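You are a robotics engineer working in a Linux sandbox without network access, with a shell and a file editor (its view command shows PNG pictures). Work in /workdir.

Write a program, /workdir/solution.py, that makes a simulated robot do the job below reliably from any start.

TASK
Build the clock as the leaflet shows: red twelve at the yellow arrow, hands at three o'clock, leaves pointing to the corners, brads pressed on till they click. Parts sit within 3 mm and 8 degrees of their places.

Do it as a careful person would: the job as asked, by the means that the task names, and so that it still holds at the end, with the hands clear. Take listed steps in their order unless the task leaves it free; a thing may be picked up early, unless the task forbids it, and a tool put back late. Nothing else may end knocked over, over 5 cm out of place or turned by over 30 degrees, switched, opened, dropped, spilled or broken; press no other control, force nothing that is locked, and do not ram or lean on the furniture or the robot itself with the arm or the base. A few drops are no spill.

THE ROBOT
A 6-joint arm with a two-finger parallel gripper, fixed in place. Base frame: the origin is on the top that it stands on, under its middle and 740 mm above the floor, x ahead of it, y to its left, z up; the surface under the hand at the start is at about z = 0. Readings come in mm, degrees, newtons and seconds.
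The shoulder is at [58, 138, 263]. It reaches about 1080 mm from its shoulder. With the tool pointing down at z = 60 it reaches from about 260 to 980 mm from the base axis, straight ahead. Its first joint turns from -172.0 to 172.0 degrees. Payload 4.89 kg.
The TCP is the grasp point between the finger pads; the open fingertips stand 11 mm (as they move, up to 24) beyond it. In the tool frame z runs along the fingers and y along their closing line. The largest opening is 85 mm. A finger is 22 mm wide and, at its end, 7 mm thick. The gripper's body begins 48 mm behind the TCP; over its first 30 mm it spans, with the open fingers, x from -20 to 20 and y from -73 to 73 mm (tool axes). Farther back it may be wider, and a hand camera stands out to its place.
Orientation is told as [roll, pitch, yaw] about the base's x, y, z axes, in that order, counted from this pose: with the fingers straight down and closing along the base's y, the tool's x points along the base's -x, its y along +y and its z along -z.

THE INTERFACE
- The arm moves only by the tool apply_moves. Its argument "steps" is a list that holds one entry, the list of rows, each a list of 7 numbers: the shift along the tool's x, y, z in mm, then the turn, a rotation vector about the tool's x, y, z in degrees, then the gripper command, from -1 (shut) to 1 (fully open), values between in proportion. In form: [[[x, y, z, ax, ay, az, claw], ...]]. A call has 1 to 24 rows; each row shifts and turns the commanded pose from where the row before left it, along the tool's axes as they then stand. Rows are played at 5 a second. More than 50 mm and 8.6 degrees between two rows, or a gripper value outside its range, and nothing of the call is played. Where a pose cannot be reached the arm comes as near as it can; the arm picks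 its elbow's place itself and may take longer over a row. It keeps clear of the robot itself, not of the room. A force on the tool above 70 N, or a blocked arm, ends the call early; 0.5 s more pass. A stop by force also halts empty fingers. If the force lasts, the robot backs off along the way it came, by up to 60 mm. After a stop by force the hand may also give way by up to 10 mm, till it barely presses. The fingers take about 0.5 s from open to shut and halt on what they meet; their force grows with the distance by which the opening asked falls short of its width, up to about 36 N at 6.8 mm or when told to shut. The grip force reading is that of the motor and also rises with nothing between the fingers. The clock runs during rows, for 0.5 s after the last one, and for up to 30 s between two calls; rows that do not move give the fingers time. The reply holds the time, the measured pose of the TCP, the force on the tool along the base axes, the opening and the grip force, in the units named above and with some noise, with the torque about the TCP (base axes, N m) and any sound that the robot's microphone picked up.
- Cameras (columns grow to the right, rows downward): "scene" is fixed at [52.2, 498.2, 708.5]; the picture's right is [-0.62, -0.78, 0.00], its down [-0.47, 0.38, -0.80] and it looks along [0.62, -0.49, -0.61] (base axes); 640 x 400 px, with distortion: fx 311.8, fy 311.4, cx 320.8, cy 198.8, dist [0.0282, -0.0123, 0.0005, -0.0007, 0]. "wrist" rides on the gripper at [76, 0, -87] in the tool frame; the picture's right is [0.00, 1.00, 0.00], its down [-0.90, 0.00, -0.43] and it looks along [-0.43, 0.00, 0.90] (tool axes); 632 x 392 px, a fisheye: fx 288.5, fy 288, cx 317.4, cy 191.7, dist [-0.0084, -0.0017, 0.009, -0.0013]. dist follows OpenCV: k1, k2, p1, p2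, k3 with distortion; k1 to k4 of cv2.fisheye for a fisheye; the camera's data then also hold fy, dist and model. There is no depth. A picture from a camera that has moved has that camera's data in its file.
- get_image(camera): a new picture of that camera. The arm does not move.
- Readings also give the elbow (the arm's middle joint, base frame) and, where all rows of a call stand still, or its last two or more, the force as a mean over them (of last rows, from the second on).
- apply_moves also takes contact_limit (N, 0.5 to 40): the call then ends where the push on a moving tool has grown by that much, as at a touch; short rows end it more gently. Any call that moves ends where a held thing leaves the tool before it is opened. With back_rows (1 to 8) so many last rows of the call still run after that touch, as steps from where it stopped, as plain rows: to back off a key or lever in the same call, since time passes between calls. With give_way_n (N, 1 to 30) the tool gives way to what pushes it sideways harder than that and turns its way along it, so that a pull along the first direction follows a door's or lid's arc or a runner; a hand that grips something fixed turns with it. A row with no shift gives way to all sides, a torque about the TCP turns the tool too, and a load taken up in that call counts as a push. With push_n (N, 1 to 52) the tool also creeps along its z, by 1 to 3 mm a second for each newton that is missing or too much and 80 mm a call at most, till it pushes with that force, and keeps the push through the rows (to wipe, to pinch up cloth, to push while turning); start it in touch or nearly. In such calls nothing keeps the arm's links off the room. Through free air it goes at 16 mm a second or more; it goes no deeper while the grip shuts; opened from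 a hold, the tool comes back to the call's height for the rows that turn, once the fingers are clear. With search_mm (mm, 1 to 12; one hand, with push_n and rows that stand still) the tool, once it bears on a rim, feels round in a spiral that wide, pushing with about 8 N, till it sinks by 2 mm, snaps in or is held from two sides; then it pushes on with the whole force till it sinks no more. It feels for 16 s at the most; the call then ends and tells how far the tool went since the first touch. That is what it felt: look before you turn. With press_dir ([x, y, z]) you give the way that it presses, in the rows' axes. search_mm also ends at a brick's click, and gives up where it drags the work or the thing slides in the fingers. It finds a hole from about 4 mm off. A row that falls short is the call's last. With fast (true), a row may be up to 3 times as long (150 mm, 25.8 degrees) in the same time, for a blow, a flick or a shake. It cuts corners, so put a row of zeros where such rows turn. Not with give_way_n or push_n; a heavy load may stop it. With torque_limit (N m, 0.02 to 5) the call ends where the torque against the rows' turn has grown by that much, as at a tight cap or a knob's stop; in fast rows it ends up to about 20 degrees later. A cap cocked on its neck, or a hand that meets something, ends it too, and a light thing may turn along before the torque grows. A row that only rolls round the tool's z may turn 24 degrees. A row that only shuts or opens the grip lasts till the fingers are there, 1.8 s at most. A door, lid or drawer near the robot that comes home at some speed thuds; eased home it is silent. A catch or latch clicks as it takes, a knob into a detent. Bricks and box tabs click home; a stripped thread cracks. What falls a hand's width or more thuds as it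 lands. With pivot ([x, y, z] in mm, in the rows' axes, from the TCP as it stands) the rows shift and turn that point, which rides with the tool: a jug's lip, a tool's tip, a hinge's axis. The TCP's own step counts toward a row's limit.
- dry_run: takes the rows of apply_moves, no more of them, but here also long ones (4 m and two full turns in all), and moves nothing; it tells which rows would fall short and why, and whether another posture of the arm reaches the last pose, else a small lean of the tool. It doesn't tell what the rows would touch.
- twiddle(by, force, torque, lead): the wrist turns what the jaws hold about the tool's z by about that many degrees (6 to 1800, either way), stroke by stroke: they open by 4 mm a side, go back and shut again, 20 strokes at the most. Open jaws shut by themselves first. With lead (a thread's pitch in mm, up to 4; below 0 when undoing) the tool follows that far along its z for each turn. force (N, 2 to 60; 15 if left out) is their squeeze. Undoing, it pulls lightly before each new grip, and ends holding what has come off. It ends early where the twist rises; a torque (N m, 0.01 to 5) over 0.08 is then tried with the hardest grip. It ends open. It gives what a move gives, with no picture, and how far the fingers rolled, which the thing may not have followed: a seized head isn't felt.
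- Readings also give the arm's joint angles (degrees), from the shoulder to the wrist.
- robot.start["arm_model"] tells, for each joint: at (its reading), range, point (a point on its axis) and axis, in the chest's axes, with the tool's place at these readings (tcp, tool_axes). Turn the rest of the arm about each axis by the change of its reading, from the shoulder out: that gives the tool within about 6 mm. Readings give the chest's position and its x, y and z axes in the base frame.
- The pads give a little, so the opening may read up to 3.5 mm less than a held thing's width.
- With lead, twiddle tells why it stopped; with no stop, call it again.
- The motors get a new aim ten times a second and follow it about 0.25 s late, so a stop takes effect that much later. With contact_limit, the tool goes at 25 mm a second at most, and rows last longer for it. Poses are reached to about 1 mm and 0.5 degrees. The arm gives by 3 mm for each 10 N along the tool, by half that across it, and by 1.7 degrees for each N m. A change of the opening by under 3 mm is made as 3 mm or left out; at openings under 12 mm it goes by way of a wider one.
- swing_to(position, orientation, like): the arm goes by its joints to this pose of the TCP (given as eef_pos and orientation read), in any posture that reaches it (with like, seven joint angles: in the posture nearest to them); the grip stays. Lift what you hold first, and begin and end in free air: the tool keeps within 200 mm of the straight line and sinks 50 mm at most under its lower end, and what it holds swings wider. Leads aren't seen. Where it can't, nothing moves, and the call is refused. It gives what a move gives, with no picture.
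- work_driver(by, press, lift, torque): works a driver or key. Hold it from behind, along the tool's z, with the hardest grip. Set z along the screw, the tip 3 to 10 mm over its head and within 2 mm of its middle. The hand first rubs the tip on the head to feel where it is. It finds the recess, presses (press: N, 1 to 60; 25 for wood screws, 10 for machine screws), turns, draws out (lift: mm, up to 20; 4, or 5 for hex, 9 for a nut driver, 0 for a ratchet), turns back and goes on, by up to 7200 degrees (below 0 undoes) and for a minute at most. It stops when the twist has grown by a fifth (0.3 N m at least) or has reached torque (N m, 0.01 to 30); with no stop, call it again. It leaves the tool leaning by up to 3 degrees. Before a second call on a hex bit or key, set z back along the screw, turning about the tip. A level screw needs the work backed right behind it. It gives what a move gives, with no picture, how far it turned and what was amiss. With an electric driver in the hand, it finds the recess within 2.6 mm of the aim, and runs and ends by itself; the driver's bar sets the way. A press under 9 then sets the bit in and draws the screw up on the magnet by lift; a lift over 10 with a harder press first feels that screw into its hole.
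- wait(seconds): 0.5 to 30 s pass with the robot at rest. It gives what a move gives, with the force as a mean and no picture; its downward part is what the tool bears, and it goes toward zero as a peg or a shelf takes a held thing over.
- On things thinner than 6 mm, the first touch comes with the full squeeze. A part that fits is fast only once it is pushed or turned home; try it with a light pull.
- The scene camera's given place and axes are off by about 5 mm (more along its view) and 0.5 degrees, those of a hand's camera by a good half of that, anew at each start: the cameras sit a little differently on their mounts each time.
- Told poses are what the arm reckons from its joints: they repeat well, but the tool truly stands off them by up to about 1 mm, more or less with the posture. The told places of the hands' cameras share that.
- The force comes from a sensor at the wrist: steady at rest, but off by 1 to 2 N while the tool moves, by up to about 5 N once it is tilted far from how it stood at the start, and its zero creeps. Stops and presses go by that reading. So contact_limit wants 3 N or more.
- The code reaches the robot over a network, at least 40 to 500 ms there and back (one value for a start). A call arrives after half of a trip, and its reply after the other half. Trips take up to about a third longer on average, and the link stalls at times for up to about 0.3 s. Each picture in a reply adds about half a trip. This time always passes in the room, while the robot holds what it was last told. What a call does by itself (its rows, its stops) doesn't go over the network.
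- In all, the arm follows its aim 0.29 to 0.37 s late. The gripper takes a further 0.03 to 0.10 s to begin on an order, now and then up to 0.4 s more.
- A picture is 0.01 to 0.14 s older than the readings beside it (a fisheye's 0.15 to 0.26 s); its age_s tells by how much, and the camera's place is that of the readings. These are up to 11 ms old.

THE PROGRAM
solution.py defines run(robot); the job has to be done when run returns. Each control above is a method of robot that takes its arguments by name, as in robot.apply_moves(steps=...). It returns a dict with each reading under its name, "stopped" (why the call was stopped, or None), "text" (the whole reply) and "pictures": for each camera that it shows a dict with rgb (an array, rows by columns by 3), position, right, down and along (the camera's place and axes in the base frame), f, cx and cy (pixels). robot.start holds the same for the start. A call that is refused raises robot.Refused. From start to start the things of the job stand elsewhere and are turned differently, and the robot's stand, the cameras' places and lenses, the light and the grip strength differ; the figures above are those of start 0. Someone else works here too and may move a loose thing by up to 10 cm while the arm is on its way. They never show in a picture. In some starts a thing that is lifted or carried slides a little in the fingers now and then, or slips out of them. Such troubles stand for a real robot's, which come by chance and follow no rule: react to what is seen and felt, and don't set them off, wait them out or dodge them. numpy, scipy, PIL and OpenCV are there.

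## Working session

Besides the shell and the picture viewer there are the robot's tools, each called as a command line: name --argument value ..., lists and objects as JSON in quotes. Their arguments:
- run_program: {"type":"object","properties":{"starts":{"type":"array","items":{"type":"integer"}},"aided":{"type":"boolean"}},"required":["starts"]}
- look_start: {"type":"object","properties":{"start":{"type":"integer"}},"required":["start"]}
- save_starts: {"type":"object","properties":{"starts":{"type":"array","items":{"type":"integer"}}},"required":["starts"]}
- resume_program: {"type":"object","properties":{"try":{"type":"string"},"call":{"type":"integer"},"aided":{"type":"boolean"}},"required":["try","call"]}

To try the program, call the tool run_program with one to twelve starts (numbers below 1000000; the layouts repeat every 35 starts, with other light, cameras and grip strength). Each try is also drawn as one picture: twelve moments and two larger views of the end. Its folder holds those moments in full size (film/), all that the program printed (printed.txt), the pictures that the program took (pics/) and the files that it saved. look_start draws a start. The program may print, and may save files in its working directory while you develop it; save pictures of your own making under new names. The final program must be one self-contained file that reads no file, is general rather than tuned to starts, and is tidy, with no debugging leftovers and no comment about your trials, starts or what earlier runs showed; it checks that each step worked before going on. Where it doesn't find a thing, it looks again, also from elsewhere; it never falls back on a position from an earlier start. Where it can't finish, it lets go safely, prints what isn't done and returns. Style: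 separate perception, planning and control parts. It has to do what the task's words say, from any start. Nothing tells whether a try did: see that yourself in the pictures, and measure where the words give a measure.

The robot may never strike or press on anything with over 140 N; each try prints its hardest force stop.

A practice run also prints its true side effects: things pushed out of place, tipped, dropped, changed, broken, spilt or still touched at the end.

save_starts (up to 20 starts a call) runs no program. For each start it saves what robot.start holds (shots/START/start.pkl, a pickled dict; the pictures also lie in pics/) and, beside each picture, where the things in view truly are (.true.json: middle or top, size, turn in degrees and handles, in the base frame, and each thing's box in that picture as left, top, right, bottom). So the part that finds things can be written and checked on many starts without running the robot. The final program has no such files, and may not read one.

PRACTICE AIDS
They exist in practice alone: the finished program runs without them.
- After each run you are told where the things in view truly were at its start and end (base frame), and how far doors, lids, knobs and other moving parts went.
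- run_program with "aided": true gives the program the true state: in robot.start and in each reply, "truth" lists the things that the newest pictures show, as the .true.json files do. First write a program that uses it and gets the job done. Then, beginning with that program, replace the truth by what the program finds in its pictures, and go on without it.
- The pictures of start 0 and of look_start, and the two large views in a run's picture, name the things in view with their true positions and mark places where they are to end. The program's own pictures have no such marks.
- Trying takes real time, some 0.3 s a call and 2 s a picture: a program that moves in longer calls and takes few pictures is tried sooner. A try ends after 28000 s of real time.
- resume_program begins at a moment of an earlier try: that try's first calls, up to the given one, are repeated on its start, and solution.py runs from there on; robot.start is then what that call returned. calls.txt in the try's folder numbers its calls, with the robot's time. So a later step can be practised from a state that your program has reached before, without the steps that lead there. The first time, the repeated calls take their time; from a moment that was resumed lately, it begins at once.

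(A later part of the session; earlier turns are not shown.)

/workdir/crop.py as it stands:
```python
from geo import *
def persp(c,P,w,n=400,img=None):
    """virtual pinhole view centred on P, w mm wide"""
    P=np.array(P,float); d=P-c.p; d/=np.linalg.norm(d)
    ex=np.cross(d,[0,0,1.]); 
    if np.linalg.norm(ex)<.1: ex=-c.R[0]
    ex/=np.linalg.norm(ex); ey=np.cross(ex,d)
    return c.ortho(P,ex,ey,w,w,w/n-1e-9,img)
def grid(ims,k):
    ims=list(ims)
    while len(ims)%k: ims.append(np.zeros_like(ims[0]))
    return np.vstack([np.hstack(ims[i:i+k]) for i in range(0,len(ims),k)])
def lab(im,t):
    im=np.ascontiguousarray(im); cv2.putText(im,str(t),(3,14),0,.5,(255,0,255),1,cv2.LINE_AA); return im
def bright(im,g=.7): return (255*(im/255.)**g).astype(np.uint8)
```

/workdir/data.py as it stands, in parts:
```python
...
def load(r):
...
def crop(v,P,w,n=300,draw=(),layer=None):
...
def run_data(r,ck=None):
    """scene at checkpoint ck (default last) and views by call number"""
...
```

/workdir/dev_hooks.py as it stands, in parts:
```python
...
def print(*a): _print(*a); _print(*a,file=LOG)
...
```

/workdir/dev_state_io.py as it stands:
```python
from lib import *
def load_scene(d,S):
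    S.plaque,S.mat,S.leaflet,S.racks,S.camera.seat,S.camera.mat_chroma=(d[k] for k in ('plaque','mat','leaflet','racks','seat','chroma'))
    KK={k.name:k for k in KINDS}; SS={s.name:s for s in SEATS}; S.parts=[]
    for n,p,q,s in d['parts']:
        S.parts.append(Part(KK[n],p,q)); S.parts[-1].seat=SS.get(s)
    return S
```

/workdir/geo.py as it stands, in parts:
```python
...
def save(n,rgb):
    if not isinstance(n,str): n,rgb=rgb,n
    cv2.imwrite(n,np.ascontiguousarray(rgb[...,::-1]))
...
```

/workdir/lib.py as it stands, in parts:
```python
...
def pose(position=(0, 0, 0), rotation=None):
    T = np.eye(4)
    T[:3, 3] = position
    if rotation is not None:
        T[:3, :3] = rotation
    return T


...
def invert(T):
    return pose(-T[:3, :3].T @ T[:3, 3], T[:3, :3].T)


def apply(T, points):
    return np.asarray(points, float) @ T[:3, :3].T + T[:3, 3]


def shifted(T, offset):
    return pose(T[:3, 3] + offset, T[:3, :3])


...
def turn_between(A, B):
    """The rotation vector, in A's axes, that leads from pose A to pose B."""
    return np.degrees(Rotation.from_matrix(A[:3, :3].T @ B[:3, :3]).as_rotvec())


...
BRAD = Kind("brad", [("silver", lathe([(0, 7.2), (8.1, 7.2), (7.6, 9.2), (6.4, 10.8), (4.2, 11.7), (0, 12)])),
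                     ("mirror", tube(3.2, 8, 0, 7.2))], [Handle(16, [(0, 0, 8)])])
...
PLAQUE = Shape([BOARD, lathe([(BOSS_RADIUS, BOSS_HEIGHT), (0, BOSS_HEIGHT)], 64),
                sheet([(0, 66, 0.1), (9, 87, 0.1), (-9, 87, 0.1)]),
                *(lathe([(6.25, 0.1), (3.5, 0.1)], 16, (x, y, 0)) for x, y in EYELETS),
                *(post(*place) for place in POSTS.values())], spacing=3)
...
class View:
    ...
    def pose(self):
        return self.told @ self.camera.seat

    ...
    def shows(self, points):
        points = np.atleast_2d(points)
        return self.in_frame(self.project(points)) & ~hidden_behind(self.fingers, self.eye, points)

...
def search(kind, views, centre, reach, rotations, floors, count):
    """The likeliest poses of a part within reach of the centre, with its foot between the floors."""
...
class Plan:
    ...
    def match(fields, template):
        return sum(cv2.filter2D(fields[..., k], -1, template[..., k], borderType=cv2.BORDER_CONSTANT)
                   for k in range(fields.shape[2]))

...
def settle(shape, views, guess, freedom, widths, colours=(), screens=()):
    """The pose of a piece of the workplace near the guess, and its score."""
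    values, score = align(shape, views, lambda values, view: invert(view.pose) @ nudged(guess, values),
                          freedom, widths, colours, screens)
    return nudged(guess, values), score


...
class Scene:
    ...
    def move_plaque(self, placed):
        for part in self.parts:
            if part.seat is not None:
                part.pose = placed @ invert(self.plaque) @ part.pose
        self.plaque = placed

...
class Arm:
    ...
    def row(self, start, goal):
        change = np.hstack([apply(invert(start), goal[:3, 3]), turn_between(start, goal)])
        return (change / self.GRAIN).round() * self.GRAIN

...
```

View /workdir/v/a.png

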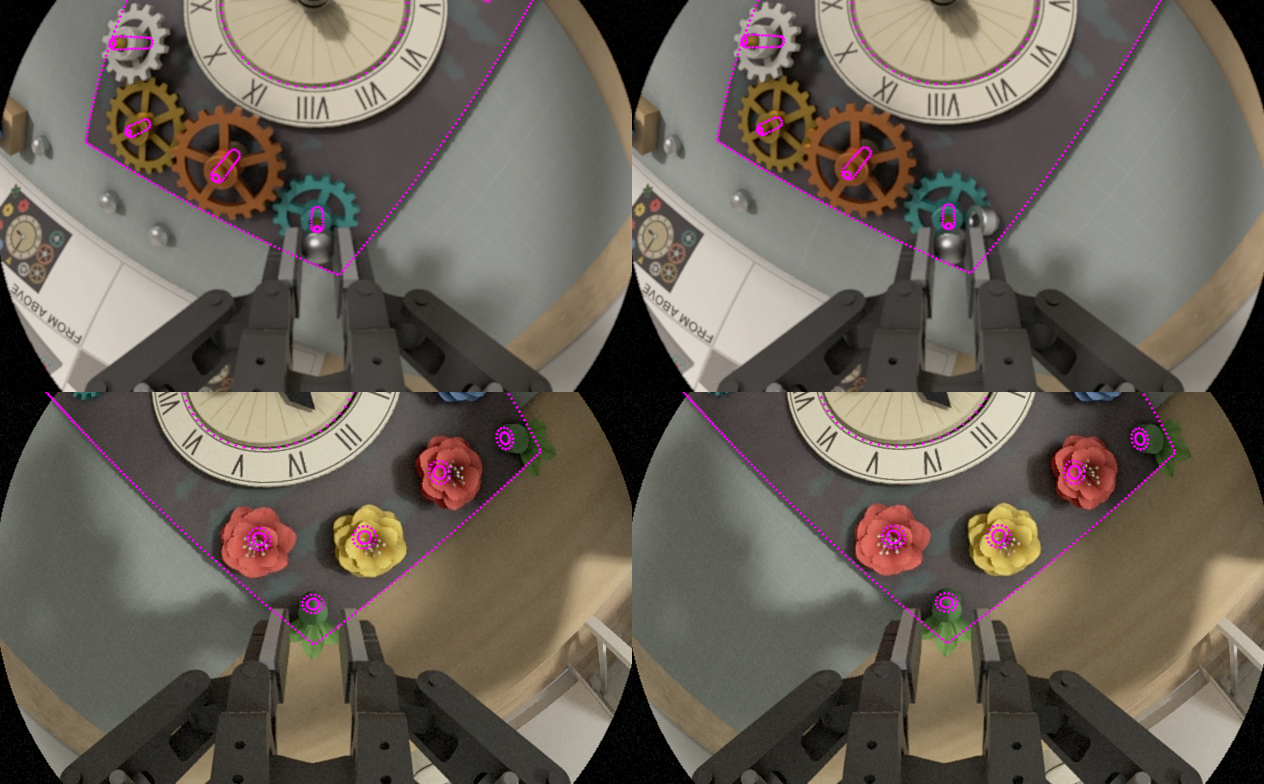

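```bash
cd /workdir && cat > t_pl2.py <<'E'
import lib; lib.note=lambda *a:None
from data import *
import re,sys
rng=np.random.default_rng(0)
out=[]
for r in sys.argv[2:]:
    L=[(int(m[1]),float(m[2])) for l in open(f'runs/{r}/log.txt') if (m:=re.match(r'\s*(\d+) plaque (\S+) \[',l))]
    S0,V=run_data(r); cks=sorted(V.C); P0=run_data(r,cks[0])[0].plaque
    for a,b in zip(cks,cks[1:]):
        S,V=run_data(r,a); S.move_plaque(P0)
        screens=[p.solid for p in S.parts if p.seat is not None]
        for n,sc in L:
            if a<n<=b and n in V.numbers:
                v=[V[n]]; row=[r,n]
                d=rng.normal(size=2); d=d/np.linalg.norm(d)*4
                for g in (P0,shifted(P0,np.array([*d,0]))):
                    for fr,w in (([3,3,.3,0,0,1],(4,2.5,1.5,1,.5,.3)),([3,3,0,0,0,1],(4,2.5,1.5,1,.5,.3)),([1,1,0,0,0,.5],(1,.5,.3))):
                        if g is not P0 and fr[2]: continue
                        T,s=settle(PLAQUE,v,g,fr,w,(),screens); row.append(np.r_[(T-P0)[:3,3],turn_between(P0,T)[2],s])
                out.append(row)
pickle.dump(out,open(sys.argv[1],'wb'))
E
export OMP_NUM_THREADS=1; (timeout 550 python3 t_pl2.py /tmp/p1.pkl 050_start85 050_start76 049_start31 050_start72 048_start24 &  timeout 550 python3 t_pl2.py /tmp/p2.pkl 049_start33 050_start99 049_start30 048_start26 050_start63; wait)
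python3 - <<'E'
import pickle,numpy as np
np.set_printoptions(suppress=True,linewidth=170,precision=2)
o=pickle.load(open('/tmp/p1.pkl','rb'))+pickle.load(open('/tmp/p2.pkl','rb'))
A=np.array([r[2:] for r in o]); print(A.shape)
for k,n in enumerate(('cur','wide z0','tight','wide disp','tight disp')):
    d=np.linalg.norm(A[:,k,:2],axis=1); print(n,np.percentile(d,[50,90,97,99,100]),'z',np.percentile(abs(A[:,k,2]),[50,90,100]),'score',np.percentile(A[:,k,4],[0,1,5,50,95,100]))
for r,a in zip(o,A):
    if (np.linalg.norm(a[:3,:2],axis=1)>1.4).any(): print(r[:2],a[0],a[1],a[2])
E
```

```text
(676, 5, 5)
cur [0.41 0.89 1.42 3.34 4.93] z [0.14 0.36 2.1 ] score [0.26 0.33 0.52 0.75 0.83 0.9 ]
wide z0 [0.4  0.88 1.33 2.84 4.94] z [0. 0. 0.] score [0.26 0.32 0.52 0.74 0.82 0.89]
tight [0.39 0.86 1.16 1.43 1.73] z [0. 0. 0.] score [0.27 0.37 0.52 0.74 0.82 0.89]
wide disp [0.4  0.88 1.38 3.8  4.79] z [0. 0. 0.] score [0.27 0.32 0.51 0.74 0.83 0.89]
tight disp [0.55 3.11 4.11 4.74 5.74] z [0. 0. 0.] score [0.11 0.24 0.32 0.7  0.82 0.89]
['050_start85', 305] [ 1.18  3.75  2.1  -0.37  0.57] [ 2.63  3.08  0.   -1.05  0.34] [ 0.14  0.05  0.   -0.2   0.61]
['050_start85', 367] [ 2.    2.62  0.86 -1.4   0.38] [ 1.41  1.49  0.   -1.    0.38] [ 0.06 -0.01  0.   -0.19  0.63]
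['050_start76', 583] [ 1.43 -0.4   0.24 -0.23  0.68] [ 1.26 -0.43  0.   -0.18  0.67] [ 1.25 -0.43  0.   -0.17  0.67]
['050_start76', 639] [ 3.49  2.85 -0.11 -0.19  0.54] [ 3.49  2.77  0.   -0.19  0.54] [ 0.31 -0.36  0.   -0.06  0.52]
['050_start76', 668] [ 3.61  2.66  0.06 -0.2   0.56] [ 3.63  2.72  0.   -0.2   0.55] [ 0.37 -0.46  0.   -0.15  0.52]
['049_start31', 480] [ 1.13 -0.94 -0.06  0.07  0.86] [ 1.13 -0.91  0.    0.07  0.86] [ 1.12 -0.9   0.    0.07  0.86]
['049_start31', 626] [ 1.33 -0.9  -0.18 -0.21  0.83] [ 1.45 -0.98  0.   -0.23  0.82] [ 1.43 -0.96  0.   -0.21  0.82]
['049_start31', 629] [ 1.09 -0.95 -0.18 -0.14  0.67] [ 1.19 -1.02  0.   -0.15  0.67] [ 1.17 -1.    0.   -0.13  0.67]
['049_start31', 634] [ 1.18 -0.77 -0.23 -0.14  0.7 ] [ 1.3  -0.89  0.   -0.2   0.7 ] [ 1.28 -0.88  0.   -0.19  0.7 ]
['049_start31', 656] [-2.33 -0.78 -0.16 -0.15  0.26] [-2.38 -0.75  0.   -0.16  0.26] [ 0.78 -0.76  0.   -0.16  0.37]
['049_start31', 669] [-4.81 -1.06 -0.25 -0.18  0.33] [-4.85 -0.95  0.   -0.16  0.33] [ 0.91 -1.14  0.   -0.22  0.38]
['049_start31', 675] [ 1.04 -1.   -0.09 -0.16  0.39] [ 0.99 -0.99  0.   -0.17  0.4 ] [ 0.99 -0.95  0.   -0.15  0.39]
['049_start31', 678] [-3.44 -0.7   0.47  0.07  0.28] [-3.3  -0.91  0.    0.09  0.27] [ 0.81 -1.02  0.    0.04  0.33]
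['049_start31', 691] [-2.57 -1.04  0.52  0.02  0.3 ] [-2.49 -1.26  0.    0.01  0.29] [ 0.42 -1.35  0.   -0.07  0.33]
['049_start31', 704] [-2.84 -1.04  0.47 -0.08  0.29] [-2.72 -1.25  0.   -0.06  0.28] [ 0.55 -1.32  0.   -0.06  0.34]
['049_start31', 793] [-2.2  -2.67  0.81  0.31  0.41] [-0.45 -1.79  0.   -0.06  0.39] [-0.39 -1.47  0.    0.05  0.39]
['049_start31', 834] [1.07 1.15 0.45 1.26 0.46] [1.09 1.01 0.   1.23 0.44] [ 0.62 -0.86  0.   -0.08  0.71]
['050_start72', 710] [ 2.95 -2.32 -0.07 -0.02  0.27] [ 2.97 -2.35  0.   -0.01  0.27] [0.38 0.43 0.   0.03 0.27]
['048_start24', 614] [ 1.4   0.07  0.12 -0.03  0.48] [ 1.44  0.09  0.   -0.03  0.47] [ 1.43  0.1   0.   -0.02  0.47]
['048_start24', 688] [ 1.47 -0.21 -0.43  0.01  0.71] [ 0.08 -0.45  0.    0.12  0.71] [-0.07 -0.45  0.    0.12  0.73]
['048_start24', 698] [-0.77 -1.2   0.24  0.35  0.39] [-0.4  -1.04  0.    0.35  0.4 ] [-0.38 -1.03  0.    0.34  0.4 ]
['049_start30', 657] [-0.95  2.46  1.26 -0.5   0.41] [ 0.54 -0.08  0.   -0.08  0.39] [ 0.53 -0.07  0.   -0.06  0.39]
['049_start30', 672] [ 1.63 -0.88  0.21 -0.14  0.43] [ 1.62 -0.85  0.   -0.15  0.42] [ 0.34  0.45  0.   -0.21  0.43]
```

```bash
cd /workdir && python3 - <<'E'
import pickle,numpy as np
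np.set_printoptions(suppress=True,linewidth=170,precision=2)
o=pickle.load(open('/tmp/p1.pkl','rb'))+pickle.load(open('/tmp/p2.pkl','rb'))
A=np.array([r[2:] for r in o])
for m in (0.03,0.05,0.07,0.1):
    for w,t in ((1,2),(3,4)):
        c=np.where((A[:,w,4]>A[:,t,4]+m)[:,None],A[:,w],A[:,t]); d=np.linalg.norm(c[:,:2],axis=1)
        print(m,w,np.percentile(d,[50,90,95,97,99,100]),(d>1.8).sum(),(c[:,4]<.3).sum())
E
```

```text
0.03 1 [0.39 0.86 1.04 1.16 1.43 1.73] 0 2
0.03 3 [0.4  0.88 1.15 1.46 3.9  5.22] 16 5
0.05 1 [0.39 0.86 1.04 1.16 1.43 1.73] 0 2
0.05 3 [0.4  0.88 1.16 1.42 3.8  5.22] 14 5
0.07 1 [0.39 0.86 1.04 1.16 1.43 1.73] 0 2
0.07 3 [0.4  0.88 1.17 1.46 3.9  5.22] 15 5
0.1 1 [0.39 0.86 1.04 1.16 1.43 1.73] 0 2
0.1 3 [0.4  0.89 1.21 1.57 3.8  5.22] 17 6
```

```bash
cd /workdir && python3 - <<'E'
import re,glob,numpy as np,collections
D=collections.defaultdict(list)
for f in sorted(glob.glob('runs/04[0-9]_*/log.txt')+glob.glob('runs/05*/log.txt')):
    for l in open(f):
        if m:=re.match(r'\s*\d+ take (.*?) \[.*?\] (\S+) w (\S+)',l): k=(m[1],float(m[3]))
        if m:=re.match(r'\s*\d+ grip (\S+) (\S+)',l): D[k].append(float(m[1]))
for k,v in sorted(D.items()): print(k,len(v),np.sort(v)[:8],np.median(v),max(v))
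E
cat > t1.py <<'E'
import lib; lib.note=lambda *a:None
from data import *
S,V=run_data('050_start85',1040)
for p in S.parts:
    if p.kind is BRAD: print(p.seat and p.seat.name,p.pose[:3,3],p.tilt,p.quality,p.pose[:3,2],apply(invert(S.plaque),p.middle))
b=[p for p in S.parts if p.kind is BRAD and p.seat is None][0]
ims=[]
for n in [k for k in V.numbers if 520<k<660 or k>1010]:
    v=V[n]
    for P in ((565,114,36),(603,128,14),b.middle):
        if v.shows(np.array(P,float))[0] and np.linalg.norm(v.eye-P)<190 and ((n<552)==(P[0]==565)) and ((n>620)==(P is b.middle) or (P[0]!=565 and P[0]!=603 and n>620)):
            ims.append(lab(crop(v,P,70,200),f'{n} {np.round(P)}'))
print(len(ims)); save('v/a.png',grid(ims[:30],6))
E
OMP_NUM_THREADS=1 python3 t1.py
```

```text
('blue flower', 35.0) 27 [33.8 33.9 34.  34.  34.  34.  34.  34. ] 34.4 35.5
('bobbin', 16.0) 62 [14.7 14.7 14.7 14.7 14.7 14.7 14.8 14.8] 15.5 16.1
('brad', 16.0) 160 [12.4 14.8 14.8 14.8 14.8 14.8 14.8 14.8] 15.7 20.8
('dial ring', 20.0) 32 [ 0.  18.4 18.7 18.7 18.7 18.7 18.7 18.8] 18.8 19.6
('gold gear', 16.0) 30 [14.8 15.1 15.3 15.5 15.5 15.6 15.6 15.6] 16.0 16.1
('hour hand', 14.0) 30 [12.7 12.8 12.8 13.1 13.1 13.1 13.1 13.2] 13.2 14.1
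('leaf sprig', 3.0) 1 [2.] 2.0 2.0
('leaf sprig', 6.0) 5 [4.5 4.8 5.1 5.3 5.5] 5.1 5.5
('leaf sprig', 16.0) 42 [12.  13.1 13.1 13.1 13.1 13.1 13.1 13.2] 13.5 13.7
('leaf sprig', 40.12) 5 [30.4 31.6 31.6 32.1 45.2] 31.6 45.2
('leaf sprig', 42.78) 66 [29.6 30.8 30.9 31.6 31.6 32.  32.4 32.4] 33.1 34.9
('leaf sprig', 44.44) 19 [32.1 32.4 34.1 34.7 35.1 35.2 35.5 35.6] 35.6 55.9
('minute hand', 14.0) 59 [0. 0. 0. 0. 0. 0. 0. 0.] 13.6 14.1
('orange gear', 16.0) 29 [14.7 14.8 14.8 14.8 15.1 15.1 15.1 15.2] 15.8 16.1
('red flower', 35.0) 57 [33.8 33.8 33.8 33.9 33.9 33.9 34.  34. ] 34.8 46.4
('teal gear', 16.0) 30 [14.8 14.8 15.1 15.2 15.2 15.2 15.2 15.3] 15.850000000000001 16.1
('teal gear', 47.6) 1 [36.4] 36.4 36.4
('white gear', 16.0) 29 [14.8 15.1 15.1 15.1 15.2 15.4 15.5 15.5] 15.6 16.1
('yellow flower', 35.0) 28 [33.8 33.9 33.9 34.  34.  34.4 34.4 34.5] 34.8 35.4
brad of the gold gear [487.5    1.14  42.21] 0.00016209787009355432 1.059648640765225 [0. 0. 1.] [-96.74  52.2   20.19]
brad of the white gear [445.48  16.61  55.02] 0.00016211585648658522 1.0503129075655064 [0. 0. 1.] [-55.05  68.54  33.  ]
brad of the orange gear [517.45  48.05  55.51] 0.00016211136007541552 1.004757463189617 [0. 0. 1.] [-87.94  -2.77  33.44]
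brad of the teal gear [559.44  84.52  41.95] 0.00016209337318344864 0.9938062180438096 [0. 0. 1.] [-95.11 -57.91  19.82]
None [ 561.28 -131.01    6.02] 90.95435511538264 0.7866613395651316 [-0.68  0.73 -0.02] [-233.72  101.43  -22.  ]
13
```

View /workdir/v/a.png

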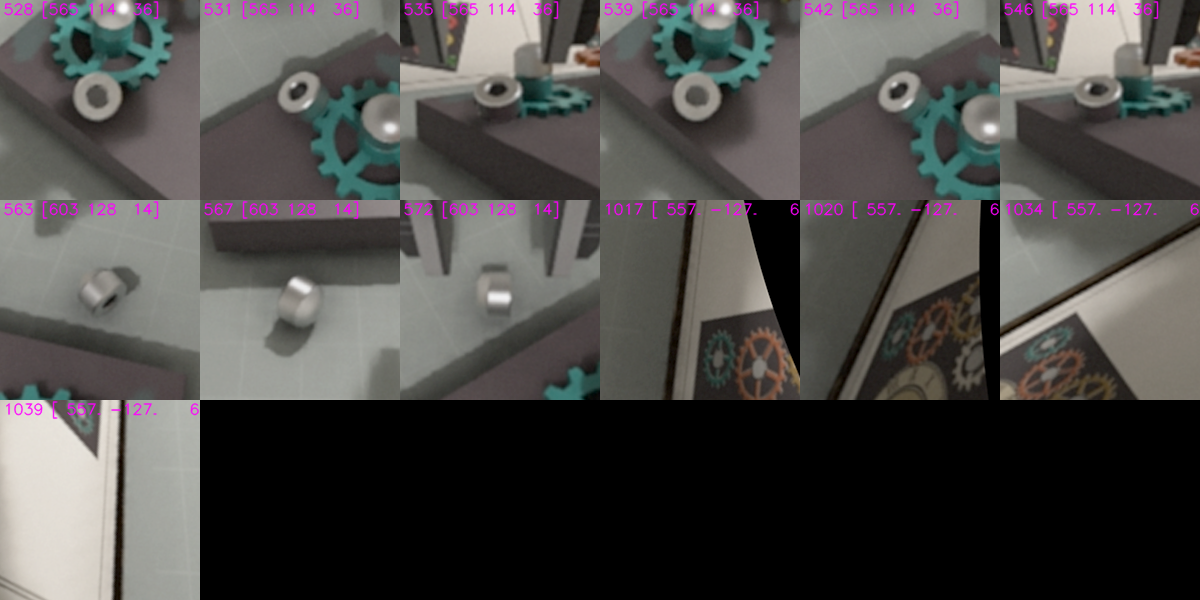

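```bash
cd /workdir && grep -H "take brad" runs/0[2-5]*/log.txt | awk '{t=$0; sub(/.*\] /,"",t)} {print}' | python3 -c "
import sys,re
n=0
for l in sys.stdin:
    m=re.search(r'take brad \[(.*?)\] (\S+)',l); n+=1
    if float(m[2])>1: print(l.split('/')[1],m[1],m[2])
print(n)
"; grep -H "slipped" runs/0[3-5]*/log.txt | sed 's/.*runs.//; s/.log.txt//' | awk -F: '{print $2}' | sort | uniq -c | sort -rn
cat > t1.py <<'E'
import lib; lib.note=lambda *a:None
from data import *
S,V=run_data('050_start85',1040)
ims=[]
for n in [k for k in V.numbers if 619<k<670]:
    v=V[n]; ims.append(lab(cv2.resize(bright(v.rgb),None,fx=.67,fy=.67,interpolation=cv2.INTER_AREA),str(n)))
print(len(ims)); save('v/a.png',grid(ims[:12],3))
E
OMP_NUM_THREADS=1 python3 t1.py; sed -n 1,150p src/c_parts.py
```

```text
050_start85 565.7  114.84  39.86 180.0
050_start85 565.65 114.84  39.86 180.0
223
     11 lower leaves
      2 upper leaves
      2 minute hand
      2 brad of the hands
      1 white gear
      1 hour hand
      1 brad of the orange gear
15
# ======================================================================================
# The kit: what its parts look like, where they are held and where they belong.
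# A part's z runs along its bore or stem, from the face that it rests on when in place.
# ======================================================================================

# Log-chroma against the mat, its spread along and across the hue, and the log-lightness.
COLOURS = {
    "mat": ((0.0, 0.001), 0.045, 0.04, (-9, 9)),
    "white": ((0.07, 0.03), 0.045, 0.04, (-0.8, 9)),
    "silver": ((0.06, 0.01), 0.04, 0.05, (-1.0, 9)),
    "mirror": ((0.06, 0.01), 2.0, 2.0, (-9, 9)),
    "cream": ((0.10, 0.12), 0.09, 0.04, (-0.8, 9)),
    "black": ((0.06, 0.06), 0.35, 0.2, (-9, -0.8)),
    "wood": ((0.26, 0.32), 0.16, 0.06, (-9, 9)),
    "teal": ((-0.68, 0.0), 0.38, 0.14, (-9, 9)),
    "gold": ((0.28, 0.84), 0.36, 0.09, (-9, 9)),
    "orange": ((0.64, 0.59), 0.33, 0.1, (-9, 9)),
    "red": ((1.05, 0.1), 0.58, 0.2, (-9, 9)),
    "yellow": ((0.22, 0.95), 0.45, 0.13, (-9, 9)),
    "blue": ((-0.3, -0.37), 0.28, 0.13, (-9, 9)),
    "green": ((-0.37, 0.72), 0.48, 0.24, (-9, 9)),
}
PALE_COLOURS = ("white", "silver", "cream")

BORE = 3.7
STEM = 14.0


def tube(inner, outer, bottom, top, sides=24):
    return lathe([(inner, bottom), (outer, bottom), (outer, top), (inner, top), (inner, bottom)],
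                 sides)


def rod(radius, bottom, top, sides=24, at=(0, 0, 0)):
    return lathe([(0, bottom), (radius, bottom), (radius, top), (0, top)], sides, at)


class Handle:
    """Where the jaws can take a part: closing along its y turned by any of the sides, round a point
    that lies the offset along that line. They bear on upright lines: (across, bottom, top).

    A handle that is taken endways closes along the part's z instead."""

    def __init__(self, width, lines, sides=range(0, 360, 15), offset=0.0, awkward=0.0, endways=False):
        self.width, self.offset, self.awkward = width, offset, awkward
        self.sides = spins(sides) @ pose(rotation=turn(X, 90 * endways))
        self.lines = [np.array([(across, offset, z) for z in np.arange(bottom + 0.25, top, 0.5)])
                      for across, bottom, top in lines]


class Kind:
    """A kind of part: the coloured pieces that one sees, and the solid that one can touch.

    slack is how far the part's true outline may stray from that of its pieces, lying_tilt its tilt
    when it lies loose, and spot the radius of the patch of colour by which it is first noticed."""

    def __init__(self, name, pieces, handles, solid=None, middle=None, is_round=True, slack=0.3,
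                 lying_tilt=0, is_soft=False, spot=None):
        self.name, self.handles, self.is_round, self.slack = name, handles, is_round, slack
        self.lying_tilt, self.is_soft, self.spot = lying_tilt, is_soft, spot
        self.colours = [colour for colour, _ in pieces]
        self.shape = Shape([triangles for _, triangles in pieces])
        self.solid = self.shape.triangles if solid is None else np.concatenate(solid)
        self.corners = np.unique(self.solid.reshape(-1, 3).round(2), axis=0)
        self.has_stem = self.corners[:, 2].min() < -1
        low, high = self.shape.vertices.min(axis=0), self.shape.vertices.max(axis=0)
        self.middle = (low + high) / 2 if middle is None else np.array(middle, float)
        self.radius = np.linalg.norm(self.shape.vertices - self.middle, axis=1).max()

    def squeezes(self, width):
        """The openings to ask for in turn, to hold the part where it is this wide: a soft one gently."""
        if not self.is_soft:
            return [(width - 8) * (width > 22)]
        return width * np.array([0.91, 0.84, 0.765] if width > 30 else [0.68])


def gear(colour, inner, root, tip):
    pieces = [tube(inner, root, 0, 3.8, 36), lathe([(tip, 0), (tip, 3.8)], 36), tube(BORE, 7.8, 0, 12)]
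    return Kind(f"{colour} gear", [(colour, piece) for piece in pieces],
                [Handle(16, [(0, 4, 12)]), Handle(2 * tip, [(0, 0, 4)], awkward=6)],
                [rod(tip, 0, 4), rod(8, 0, 12)], slack=0.4, spot=tip - 1.5)


def clock_hand(name, length, half_width, widest_at):
    outline = [(2.25, 6), (half_width, widest_at), (0, length), (-half_width, widest_at),
               (-2.25, 6)]
    blade_in_sight = Handle(14, [(0, 0, 9)], (255, 270, 285))
    return Kind(name, [("black", tube(BORE, 6.85, 0, 8.7)), ("black", prism(outline, 0.5, 2.2))],
                [blade_in_sight, Handle(14, [(0, 0, 9)], awkward=2)], middle=(0, 0, 4.5),
                is_round=False, spot=7)


def stem():
    return lathe([(0, -STEM), (1.5, -STEM), (3, 3 - STEM), (3, 0.5)], 12)


def flower(colour):
    head = lathe([(0, 6.2), (8.5, 6.2), (17.8, 10.7), (17.8, 11.7), (16, 15.2), (2.5, 19.5),
                  (0, 19.5)], 21)
    return Kind(f"{colour} flower",
                [(colour, head), ("green", stem()), ("green", rod(6, 0.5, 6.2, 16))],
                [Handle(35, [(0, 6, 18)])], [stem(), rod(6, 0, 6, 12), rod(17.5, 6, 18)],
                (0, 0, 8), slack=1.0, lying_tilt=54)


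def sprig():
    def blade(direction, length, half_width, heights):
        along = np.array([0.2, 0.4, 0.6, 0.8, 1, 0.8, 0.6, 0.4, 0.2])
        across = np.array([0.45, 0.66, 1, 0.85, 0, -0.85, -1, -0.66, -0.45])
        arch = np.polyval(np.polyfit((0.2, 0.6, 1), heights, 2), along)
        corners = np.stack([half_width * across, length * along, arch], axis=1)
        return "green", sheet(corners) @ turn(Z, direction).T

    def span(side):
        """The grip from the back of the hub to the rim of the fan."""
        across, along, _ = turn(Z, -side) @ fan
        return Handle(along + 26, [(0, 0, 9.5), (across, 4, 12)], [side], (along + 6) / 2,
                      6 + (side / 40) ** 2)

    hub, fan = lathe([(0, 0), (8, 0), (8, 11), (0, 14)]), np.array([0, 19, 0])
    blades = [blade(-1.5, 36, 6.55, (7, 9, 7)), blade(31.5, 28, 7, (6, 7.5, 8)),
              blade(-34.5, 28, 7, (6, 7.5, 8))]
    return Kind("leaf sprig", [("green", hub), ("green", stem()), *blades],
                [Handle(16, [(0, 0, 13)]), *map(span, (-42, -28, -14, 14, 28, 42)),
                 Handle(2 * STEM, [(0, -2, 2)], (0, 180), awkward=8, endways=True),
                 Handle(6, [(0, -11, -2)], awkward=8),
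                 Handle(3, [(0, -27, -19)], [0], 8.5, awkward=12, endways=True)],
                [stem(), rod(8, 0, 14), rod(17, 7, 10, at=fan)], (0, 9, 4), is_round=False, slack=0.6,
                lying_tilt=90, is_soft=True, spot=12)


RING = Kind("dial ring", [("cream", tube(43.5, 62, 0, 8, 72))],
            [Handle(20, [(0, 0, 8)], offset=52)])
TWELVE = (0, 53, 8)
BOBBIN = Kind("bobbin", [("wood", tube(BORE, 8, 0, 13))], [Handle(16, [(0, 0, 13)])])
TEAL_GEAR, GOLD_GEAR = gear("teal", 16.3, 20.7, 23.8), gear("gold", 20.2, 24.6, 27.7)
WHITE_GEAR, ORANGE_GEAR = gear("white", 12.1, 16.7, 19.8), gear("orange", 21.1, 25.5, 28.6)
HOUR_HAND = clock_hand("hour hand", 34, 5.3, 23.5)
MINUTE_HAND = clock_hand("minute hand", 53, 3.7, 38)
CLOCK_HANDS = (HOUR_HAND, MINUTE_HAND)
BRAD = Kind("brad", [("silver", lathe([(0, 7.2), (8.1, 7.2), (7.6, 9.2), (6.4, 10.8), (4.2, 11.7), (0, 12)])),
                     ("mirror", tube(3.2, 8, 0, 7.2))], [Handle(16, [(0, 0, 8)])])
BLUE_FLOWER, RED_FLOWER, YELLOW_FLOWER = flower("blue"), flower("red"), flower("yellow")
SPRIG = sprig()
# The most striking kinds come first, so that duller ones are not sought where they lie.
KINDS = [RING, ORANGE_GEAR, GOLD_GEAR, TEAL_GEAR, BLUE_FLOWER, RED_FLOWER, YELLOW_FLOWER, SPRIG,
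         WHITE_GEAR, MINUTE_HAND, HOUR_HAND, BOBBIN, BRAD]

# The plaque's frame lies in the middle of its face, y toward the yellow arrow.
PLAQUE_HALF, PLAQUE_THICKNESS = (130, 95), 20
```

View /workdir/v/a.png

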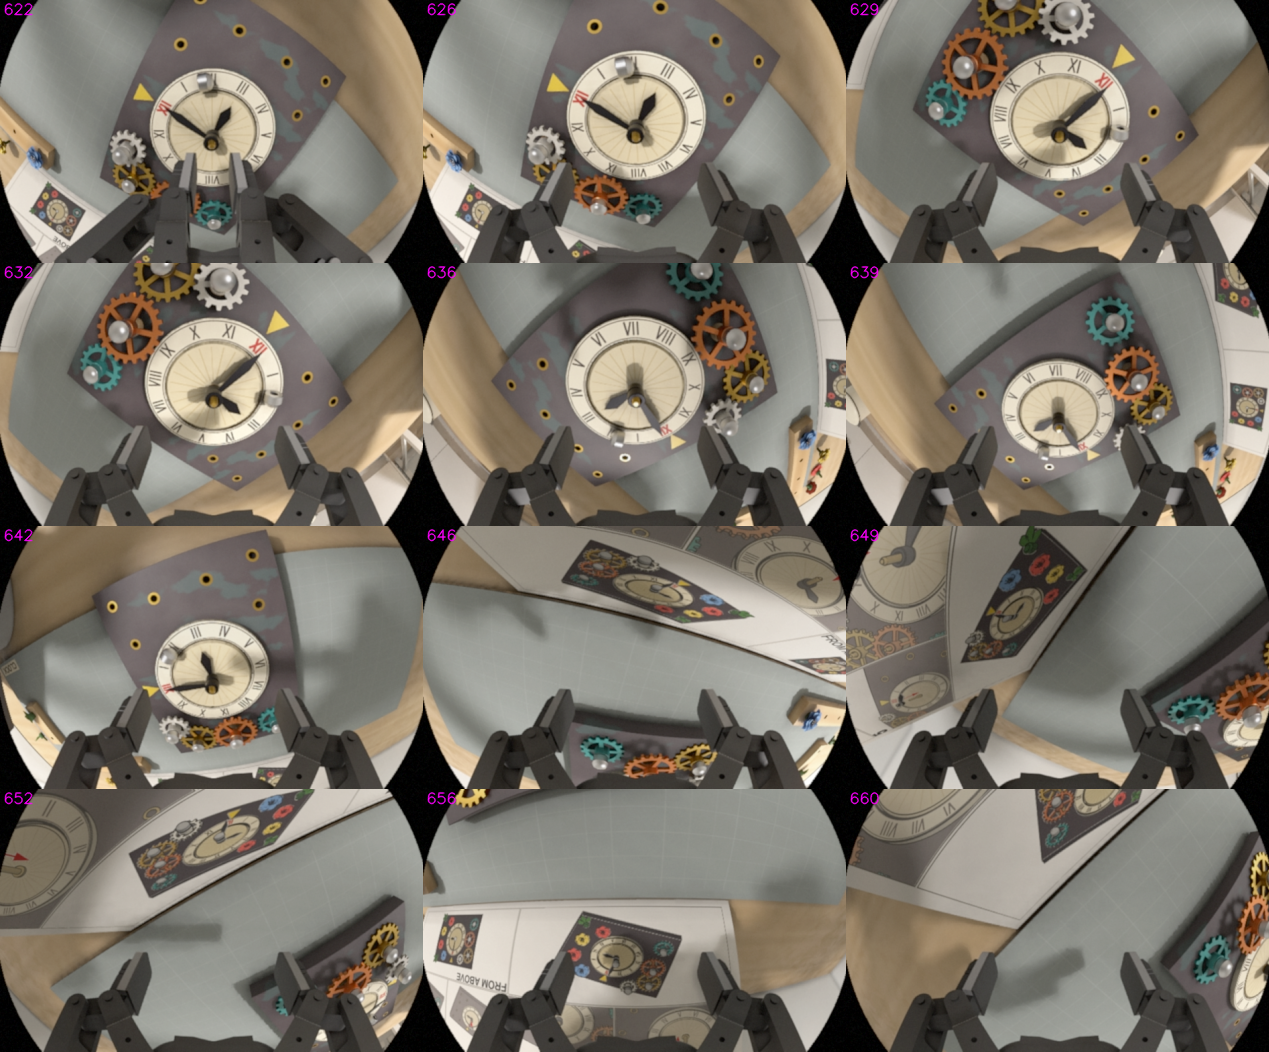

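```bash
cd /workdir && grep -H "slipped" runs/0[1-5]*/log.txt | grep -v leaves; for r in $(grep -l "brad.*slipped" runs/0[1-4]*/log.txt); do echo $r; grep -v " bore " $r | grep -B8 -A14 "brad.*slipped" | cut -c1-200; done; ls -d runs/0[1-5]*/log.txt | wc -l
```

```text
runs/026_start1/log.txt:teal gear: the part has slipped out of the fingers
runs/031_start4/log.txt:white gear: the part has slipped out of the fingers
runs/031_start9/log.txt:brad of the hands: the part has slipped out of the fingers
runs/040_start13/log.txt:minute hand: the part has slipped out of the fingers
runs/040_start13/log.txt:minute hand: the part has slipped out of the fingers
runs/040_start16/log.txt:brad of the orange gear: the part has slipped out of the fingers
runs/049_start30/log.txt:hour hand: the part has slipped out of the fingers
runs/050_start85/log.txt:brad of the hands: the part has slipped out of the fingers
runs/031_start9/log.txt
   #341 {'push_n': 28} [575.3, 188.8, 90.1] F [-8.3, -0.6, 29.8] op 0.0 19.2 {'heard': 'snap'}
    341 press 28 -0.45
== #343 brad of the hands t=676 cpu=105
    343 take brad [602.41   0.32   8.62] 0.0 w 16 5.5 tilt 0.0 0.04 tip [0.  0.  0.5] short 0.0
    346 measure 1.12 [ 1.57  0.06 -3.27] 0.0
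    346 measured [ 0.3  -0.05 -0.62] [0. 0. 0.] T:none
    348 grip 16.0 28.4 [ 0.71  0.73 -0.26]
   #350  [515.1, 121.7, 114.9] F [-0.2, 0.6, 0.4] op 0.0 23.2 {'stopped in row 7': 'the held thing left the tool; the commanded pose is now the measured one'}
brad of the hands: the part has slipped out of the fingers
    359 take brad [621.25  25.64   8.52] 0.0 w 16 5.5 tilt 0.0 0.04 tip [0.  0.  0.5] short 0.0
    362 measure 1.18 [-0.03 -0.02 -0.09] 0.0
    362 measured [ 0.06 -0.22 -0.52] [-0.  0. -0.] T:none
    364 grip 16.0 28.8 [ 0.01  0.17 -0.06]
    367 plaque 0.83 [ 0.17 -0.36 -0.12]
    369 plaque 0.83 [ 0.1  -0.03  0.11]
    369 before T:none
    369 in hand 0.35 0.35 [-0.02 -0.1   0.  ] -0.0 [ 0.08 -0.09 -0.43] [0.   0.91 0.  ]
    369 after  T:none
    372 above [-0.21  0.95]
    373 height 1.0 1.6 [0.1 0.5 0.5]
    376 plaque 0.84 [-0.38 -0.04 -0.15]
    376 on seat 1.08 [0.12 0.35 0.19] [ -0.01  -0.06 149.99]
    376 seated T:none T:none
runs/040_start16/log.txt
    438 press 15 0.62
   #439 {'push_n': 28} [529.7, 43.3, 90.0] F [-4.6, 0.1, 27.0] op 0.0 10.7 {'heard': 'snap'}
    439 press 28 -0.38
== #441 brad of the orange gear t=649 cpu=88
    441 take brad [581.4  -19.08   8.  ] 0.0 w 16 5.5 tilt 0.0 0.11 tip [0.  0.  1.5] short 0.0
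    445 measure 1.24 [ 1.45 -0.16 -2.32] 0.0
    445 measured [0.25 0.15 0.  ] [0. 0. 0.] T:none
    447 grip 16.0 20.1 [-0.11  0.17 -0.36]
brad of the orange gear: the part has slipped out of the fingers
    455 take brad [630.57  64.99   8.05] 0.0 w 16 5.5 tilt 0.0 0.11 tip [0.  0.  1.5] short 0.0
    459 measure 0.12 [2.21 1.95 1.37] 21.91
brad of the orange gear: the part does not seem to lie as it did
    474 take brad [678.99  96.49   7.69] 0.0 w 16 5.5 tilt 0.0 0.11 tip [0.  0.  1.5] short 0.0
    478 measure 1.32 [ 1.29  0.36 -2.42] 0.0
    478 measured [-0.14  0.29  0.31] [-0.  0.  0.] T:none
    480 grip 15.6 19.6 [-0.14 -0.28 -0.56]
    484 plaque 0.84 [-0.23  0.11 -0.38]
    487 plaque 0.84 [-0.1  -0.04  0.07]
    487 before T:none
    487 in hand 0.42 0.46 [0.23 0.03 0.  ] 0.0 [0.25 0.01 0.35] [ 0.   -1.96  0.  ]
    487 after  T:none
    489 above [-0.12  0.44]
    490 height 1.0 1.6 [ 0.6 -1.2  0.1]
67
```

```bash
cd /workdir && sed -n 260,410p src/d_sight.py; sed -n 150,225p src/c_parts.py
```

```text
def edge_channels(along, inward, contour):
    """What edges that run in these directions give in the channels of fields_at."""
    normals = unit(along[:, 1::-1] * (1, -1))
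    normals *= np.where(np.sum(normals * inward[:, :2], axis=1) > 0, -1, 1)[:, None]
    return np.stack([normals[:, 0] ** 2 - normals[:, 1] ** 2, 2 * normals.prod(axis=1),
                     normals[:, 0] * contour, normals[:, 1] * contour])


def outline_templates(kind, rotations, sight, cell, half):
    """For each rotation of the part, a sparse row that weighs the fields round its middle."""
    shape, colours, side = kind.shape, sorted(set(kind.colours)), 2 * half + 1
    outlines = [shape.edges_from(-sight @ rotation) for rotation in rotations]
    owner = np.concatenate([np.full(len(index), k) for k, (index, _) in enumerate(outlines)])
    index, contour = (np.concatenate(column) for column in zip(*outlines))
    turned = (turn_onto(Z, sight).T @ rotations)[owner]
    points, along, inward = (np.einsum("nij,nj->ni", turned, v[index]) for v in (
        shape.points - kind.middle, shape.tangents, shape.inward))
    depth = np.linalg.norm(sight)
    spots = np.clip((points[:, :2] * depth / (depth + points[:, 2:]) / cell).round() + half,
                    0, side - 1).astype(int)
    weights = np.linalg.norm(along[:, :2], axis=1) * shape.lengths[index] * np.where(contour, 1, 0.5)
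    weights /= np.bincount(owner, weights)[owner]
    own = 2 + 2 * np.array([colours.index(c) for c in kind.colours])[shape.piece[index]]
    channels = np.stack([0 * own, 0 * own + 1, own, own + 1])
    values = weights * edge_channels(along, inward, contour)
    columns = (channels * side + spots[:, 1]) * side + spots[:, 0]
    return sparse.csr_matrix((values.ravel(), (np.tile(owner, 4), columns.ravel())),
                             (len(rotations), (2 + 2 * len(colours)) * side ** 2), np.float32)


def match_table(kind, view, centre, rotations, reach):
    """How well the part, in each rotation, matches a picture when shifted across the sight.

    Gives the table (rotation, row, column) and the matrix that turns a shift into a cell."""
    cell, stride = 0.75 * max(1, kind.radius / 40), 2
    sight = centre - view.eye
    across = turn_onto(Z, sight)[:, :2]
    shifts, half = int(reach / cell / stride) + 1, int(1.15 * kind.radius / cell) + 2
    ticks = np.arange(-half - shifts * stride, half + shifts * stride + 1) * cell
    pixels = view.project(centre + np.dstack(np.meshgrid(ticks, ticks)) @ across.T)
    fields = fields_at(view, pixels, sorted(set(kind.colours)), (1.0 + kind.slack) / 0.75)
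    windows = np.lib.stride_tricks.sliding_window_view(fields, (2 * half + 1,) * 2, axis=(0, 1))
    templates = sparse.vstack([outline_templates(kind, batch, sight, cell, half)
                               for batch in batches(rotations, 200)])
    used = np.unique(templates.indices)
    templates, spots = templates[:, used], np.unravel_index(used, windows.shape[2:])
    table = [templates @ np.moveaxis(row, 0, -1)[spots] for row in windows[::stride, ::stride]]
    return np.stack(table, axis=1), across / (cell * stride)


def search(kind, views, centre, reach, rotations, floors, count):
    """The likeliest poses of a part within reach of the centre, with its foot between the floors."""
    ticks = np.arange(-reach, reach + 0.1, 1.5)
    depths = -np.min((kind.corners - kind.middle) @ rotations[:, 2].T, axis=0)
    heights = np.arange(floors[0] + depths.min() - 1, floors[1] + depths.max() + 1.1, 2.0)
    centre = np.array([*centre[:2], heights.mean()])
    level = np.stack(np.meshgrid(ticks, ticks, [0]), axis=-1).reshape(-1, 3)
    offsets = level + (heights - centre[2])[:, None, None] * Z
    lookups = []
    for view in views:
        sight = centre - view.eye
        flat = offsets / (1 + offsets @ sight / (sight @ sight))[..., None]
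        widest = np.abs(flat @ turn_onto(Z, sight)[:, :2]).max()
        table, to_cell = match_table(kind, view, centre, rotations, widest)
        cells = (flat @ to_cell).round().astype(int) + table.shape[1] // 2
        lookups.append((table.reshape(len(table), -1), cells @ (1, table.shape[1])))
    scores, places = np.full(len(rotations), -9.0), np.zeros((len(rotations), 3))
    for k, height in enumerate(heights):
        total = sum(table[:, cells[k]] for table, cells in lookups)
        foot = height - depths
        better = (foot > floors[0] - 2) & (foot < floors[1] + 2) & (total.max(axis=1) > scores)
        scores[better] = total.max(axis=1)[better]
        places[better] = centre + offsets[k, total.argmax(axis=1)[better]]
    poses = []
    for k in np.argsort(-scores):
        T = pose(places[k], rotations[k]) @ pose(-kind.middle)
        if all(misturn(kind, T, other) > 28 for other in poses):
            poses.append(T)
            if len(poses) == count:
                break
    return poses


def misturn(kind, A, B):
    """The angle between two poses of a part, as far as it shows in the part's outline."""
    if kind.is_round:
        return angle(A[:3, 2], B[:3, 2])
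    return np.linalg.norm(turn_between(A, B))


def all_rotations(kind):
    """Rotations that cover every way in which the part can lie, the upright ones first."""
    spins = [np.eye(3)] if kind.is_round else [turn(Z, a) for a in range(0, 360, 18)]
    axes = [Z, -Z, *sphere_directions(220 if kind.is_round else 110)]
    return np.array([turn_onto(Z, axis) @ spin for axis in axes for spin in spins])


class Plan:
    """A level grid on which pictures are laid out as seen from above."""

    def __init__(self, centre, reach, cell, height):
        ticks = np.arange(-reach, reach + cell / 2, cell)
        x, y = np.meshgrid(centre[0] + ticks, centre[1] + ticks)
        self.cell, self.points = cell, np.dstack([x, y, np.full_like(x, height)])

    def fields(self, view, colours, sigma):
        return fields_at(view, view.project(self.points), colours, sigma)

    def mosaic(self, views, colours, sigma):
        covers = sum(sampled(view.layer("open"), view.project(self.points)) for view in views)
        return sum(self.fields(view, colours, sigma) for view in views) / (covers[..., None] + 0.3)

    def template(self, shape, yaws, middle=(0, 0, 0)):
        """A shape's edges from above, averaged over the yaws, in the channels of fields_at."""
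        index, contour = shape.visible_edges(middle + 1e4 * Z)
        half = int(np.linalg.norm((shape.points - middle)[:, :2], axis=1).max() / self.cell) + 1
        template = np.zeros((2 * half + 1, 2 * half + 1, 4), np.float32)
        for yaw in yaws:
            points, along, inward = (v[index] @ turn(Z, yaw).T for v in (
                shape.points - middle, shape.tangents, shape.inward))
            weights = np.linalg.norm(along[:, :2], axis=1) * shape.lengths[index]
            column, row = (points[:, :2] / self.cell).round().astype(int).T + half
            np.add.at(template, (row, column),
                      (edge_channels(along, inward, contour) * weights / weights.sum()).T)
        return template / len(yaws)

    @staticmethod
    def match(fields, template):
        return sum(cv2.filter2D(fields[..., k], -1, template[..., k], borderType=cv2.BORDER_CONSTANT)
                   for k in range(fields.shape[2]))

    def best_places(self, fields, shape, yaws, count):
        """The level poses in which the shape matches the fields best."""
        places = []
        for yaw in yaws:
            _, score, _, (column, row) = cv2.minMaxLoc(self.match(fields, self.template(shape, [yaw])))
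            places.append((score, pose(self.points[row, column], turn(Z, yaw))))
        return [T for _, T in sorted(places, key=lambda place: -place[0])[:count]]

    def peaks(self, scores, spacing, least):
        size = int(spacing / self.cell) * 2 + 1
        top = (scores == cv2.dilate(scores, np.ones((size, size), np.uint8))) & (scores > least)
        return scores[top], self.points[top]


def settle(shape, views, guess, freedom, widths, colours=(), screens=()):
    """The pose of a piece of the workplace near the guess, and its score."""
    values, score = align(shape, views, lambda values, view: invert(view.pose) @ nudged(guess, values),
                          freedom, widths, colours, screens)
    return nudged(guess, values), score
PLAQUE_HALF, PLAQUE_THICKNESS = (130, 95), 20
BOSS_RADIUS, BOSS_HEIGHT = 43, 6
POSTS = {"teal": (-95.4, -58.0, 18), "gold": (-97.3, 52.2, 18), "white": (-55.1, 69.1, 31),
         "orange": (-88.4, -3.0, 31), "arbor": (0, 0, 34.5)}
EYELETS = [(60, 67.6), (98, 27), (98, -27), (60, -67.6), (108, 74.6), (108, -74.6)]


def rectangle(half, height=0):
    return [(sx * half[0], sy * half[1], height) for sx, sy in ((-1, -1), (1, -1), (1, 1), (-1, 1))]


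def post(x, y, height):
    return lathe([(3, 0), (3, height - 2), (1.6, height), (0, height)], 12, (x, y, 0))


BOARD = box((*np.negative(PLAQUE_HALF), -PLAQUE_THICKNESS), (*PLAQUE_HALF, 0))
PLAQUE = Shape([BOARD, lathe([(BOSS_RADIUS, BOSS_HEIGHT), (0, BOSS_HEIGHT)], 64),
                sheet([(0, 66, 0.1), (9, 87, 0.1), (-9, 87, 0.1)]),
                *(lathe([(6.25, 0.1), (3.5, 0.1)], 16, (x, y, 0)) for x, y in EYELETS),
                *(post(*place) for place in POSTS.values())], spacing=3)
PLAQUE_SOLID = [BOARD, rod(BOSS_RADIUS, 0, BOSS_HEIGHT + 1, 48),
                *(post(*place) for place in POSTS.values())]
ARROW = (0, 80, 0)


class Seat:
    """A part's place on the plaque; entry is how far above it the part first engages."""

    def __init__(self, name, kind, place, height, entry, yaw=None):
        self.name, self.kind, self.entry, self.any_turn = name, kind, entry, yaw is None
        self.pose = pose((*place[:2], height), turn(Z, yaw or 0))


def on_post(name, kind, post_name, height, yaw=None):
    return Seat(name, kind, POSTS[post_name], height, POSTS[post_name][2] - height, yaw)


# The seats in the leaflet's order.
SEATS = [
    Seat("dial ring", RING, (0, 0), 0, BOSS_HEIGHT + 3, yaw=0),
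    on_post("bobbin for the white gear", BOBBIN, "white", 0),
    on_post("bobbin for the orange gear", BOBBIN, "orange", 0),
    on_post("teal gear", TEAL_GEAR, "teal", 0),
    on_post("gold gear", GOLD_GEAR, "gold", 0),
    on_post("white gear", WHITE_GEAR, "white", 13),
    on_post("orange gear", ORANGE_GEAR, "orange", 13),
    on_post("hour hand", HOUR_HAND, "arbor", 10, yaw=-90),
    on_post("minute hand", MINUTE_HAND, "arbor", 19, yaw=0),
    on_post("brad of the teal gear", BRAD, "teal", 13),
    on_post("brad of the gold gear", BRAD, "gold", 13),
    on_post("brad of the white gear", BRAD, "white", 26),
    on_post("brad of the orange gear", BRAD, "orange", 26),
    on_post("brad of the hands", BRAD, "arbor", 29.5),
    Seat("blue flower", BLUE_FLOWER, EYELETS[0], 0, STEM),
    Seat("upper red flower", RED_FLOWER, EYELETS[1], 0, STEM),
    Seat("yellow flower", YELLOW_FLOWER, EYELETS[2], 0, STEM),
    Seat("lower red flower", RED_FLOWER, EYELETS[3], 0, STEM),
    Seat("upper leaves", SPRIG, EYELETS[4], 0, STEM, yaw=-47),
    Seat("lower leaves", SPRIG, EYELETS[5], 0, STEM, yaw=-133),
]
FREE_SWING = 120    # how far a sprig can be turned in its eyelet before it meets a flower
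# The seats that are looked at once more at the end, in groups that lie close together.
AUDITS = [[SEATS[k] for k in group] for group in ((0, 7, 8), (14, 15, 18), (16, 17, 19))]

# The workplace: a mat, two wooden racks on it, and the leaflet leaning at its far edge.
MAT_HALF, MAT_TOP = (420, 170), 8.0
MAT = Shape([sheet(rectangle(MAT_HALF))], spacing=6)
RACK_HALVES, RACK_HEIGHT = [(125, 20), (55, 20)], 18.0
RACKS = [Shape([sheet(rectangle(half))], spacing=3) for half in RACK_HALVES]
LEAFLET_HALF, LEAFLET_LEAN = (210.5, 151), 29
LEAFLET = Shape([(sheet(rectangle(LEAFLET_HALF)) + (0, LEAFLET_HALF[1], 0))
                 @ turn(X, 90 - LEAFLET_LEAN).T + 6 * Z], spacing=6)


def rack_solid(half):
    return box((-half[0], -half[1], -RACK_HEIGHT), (*half, 0))
```

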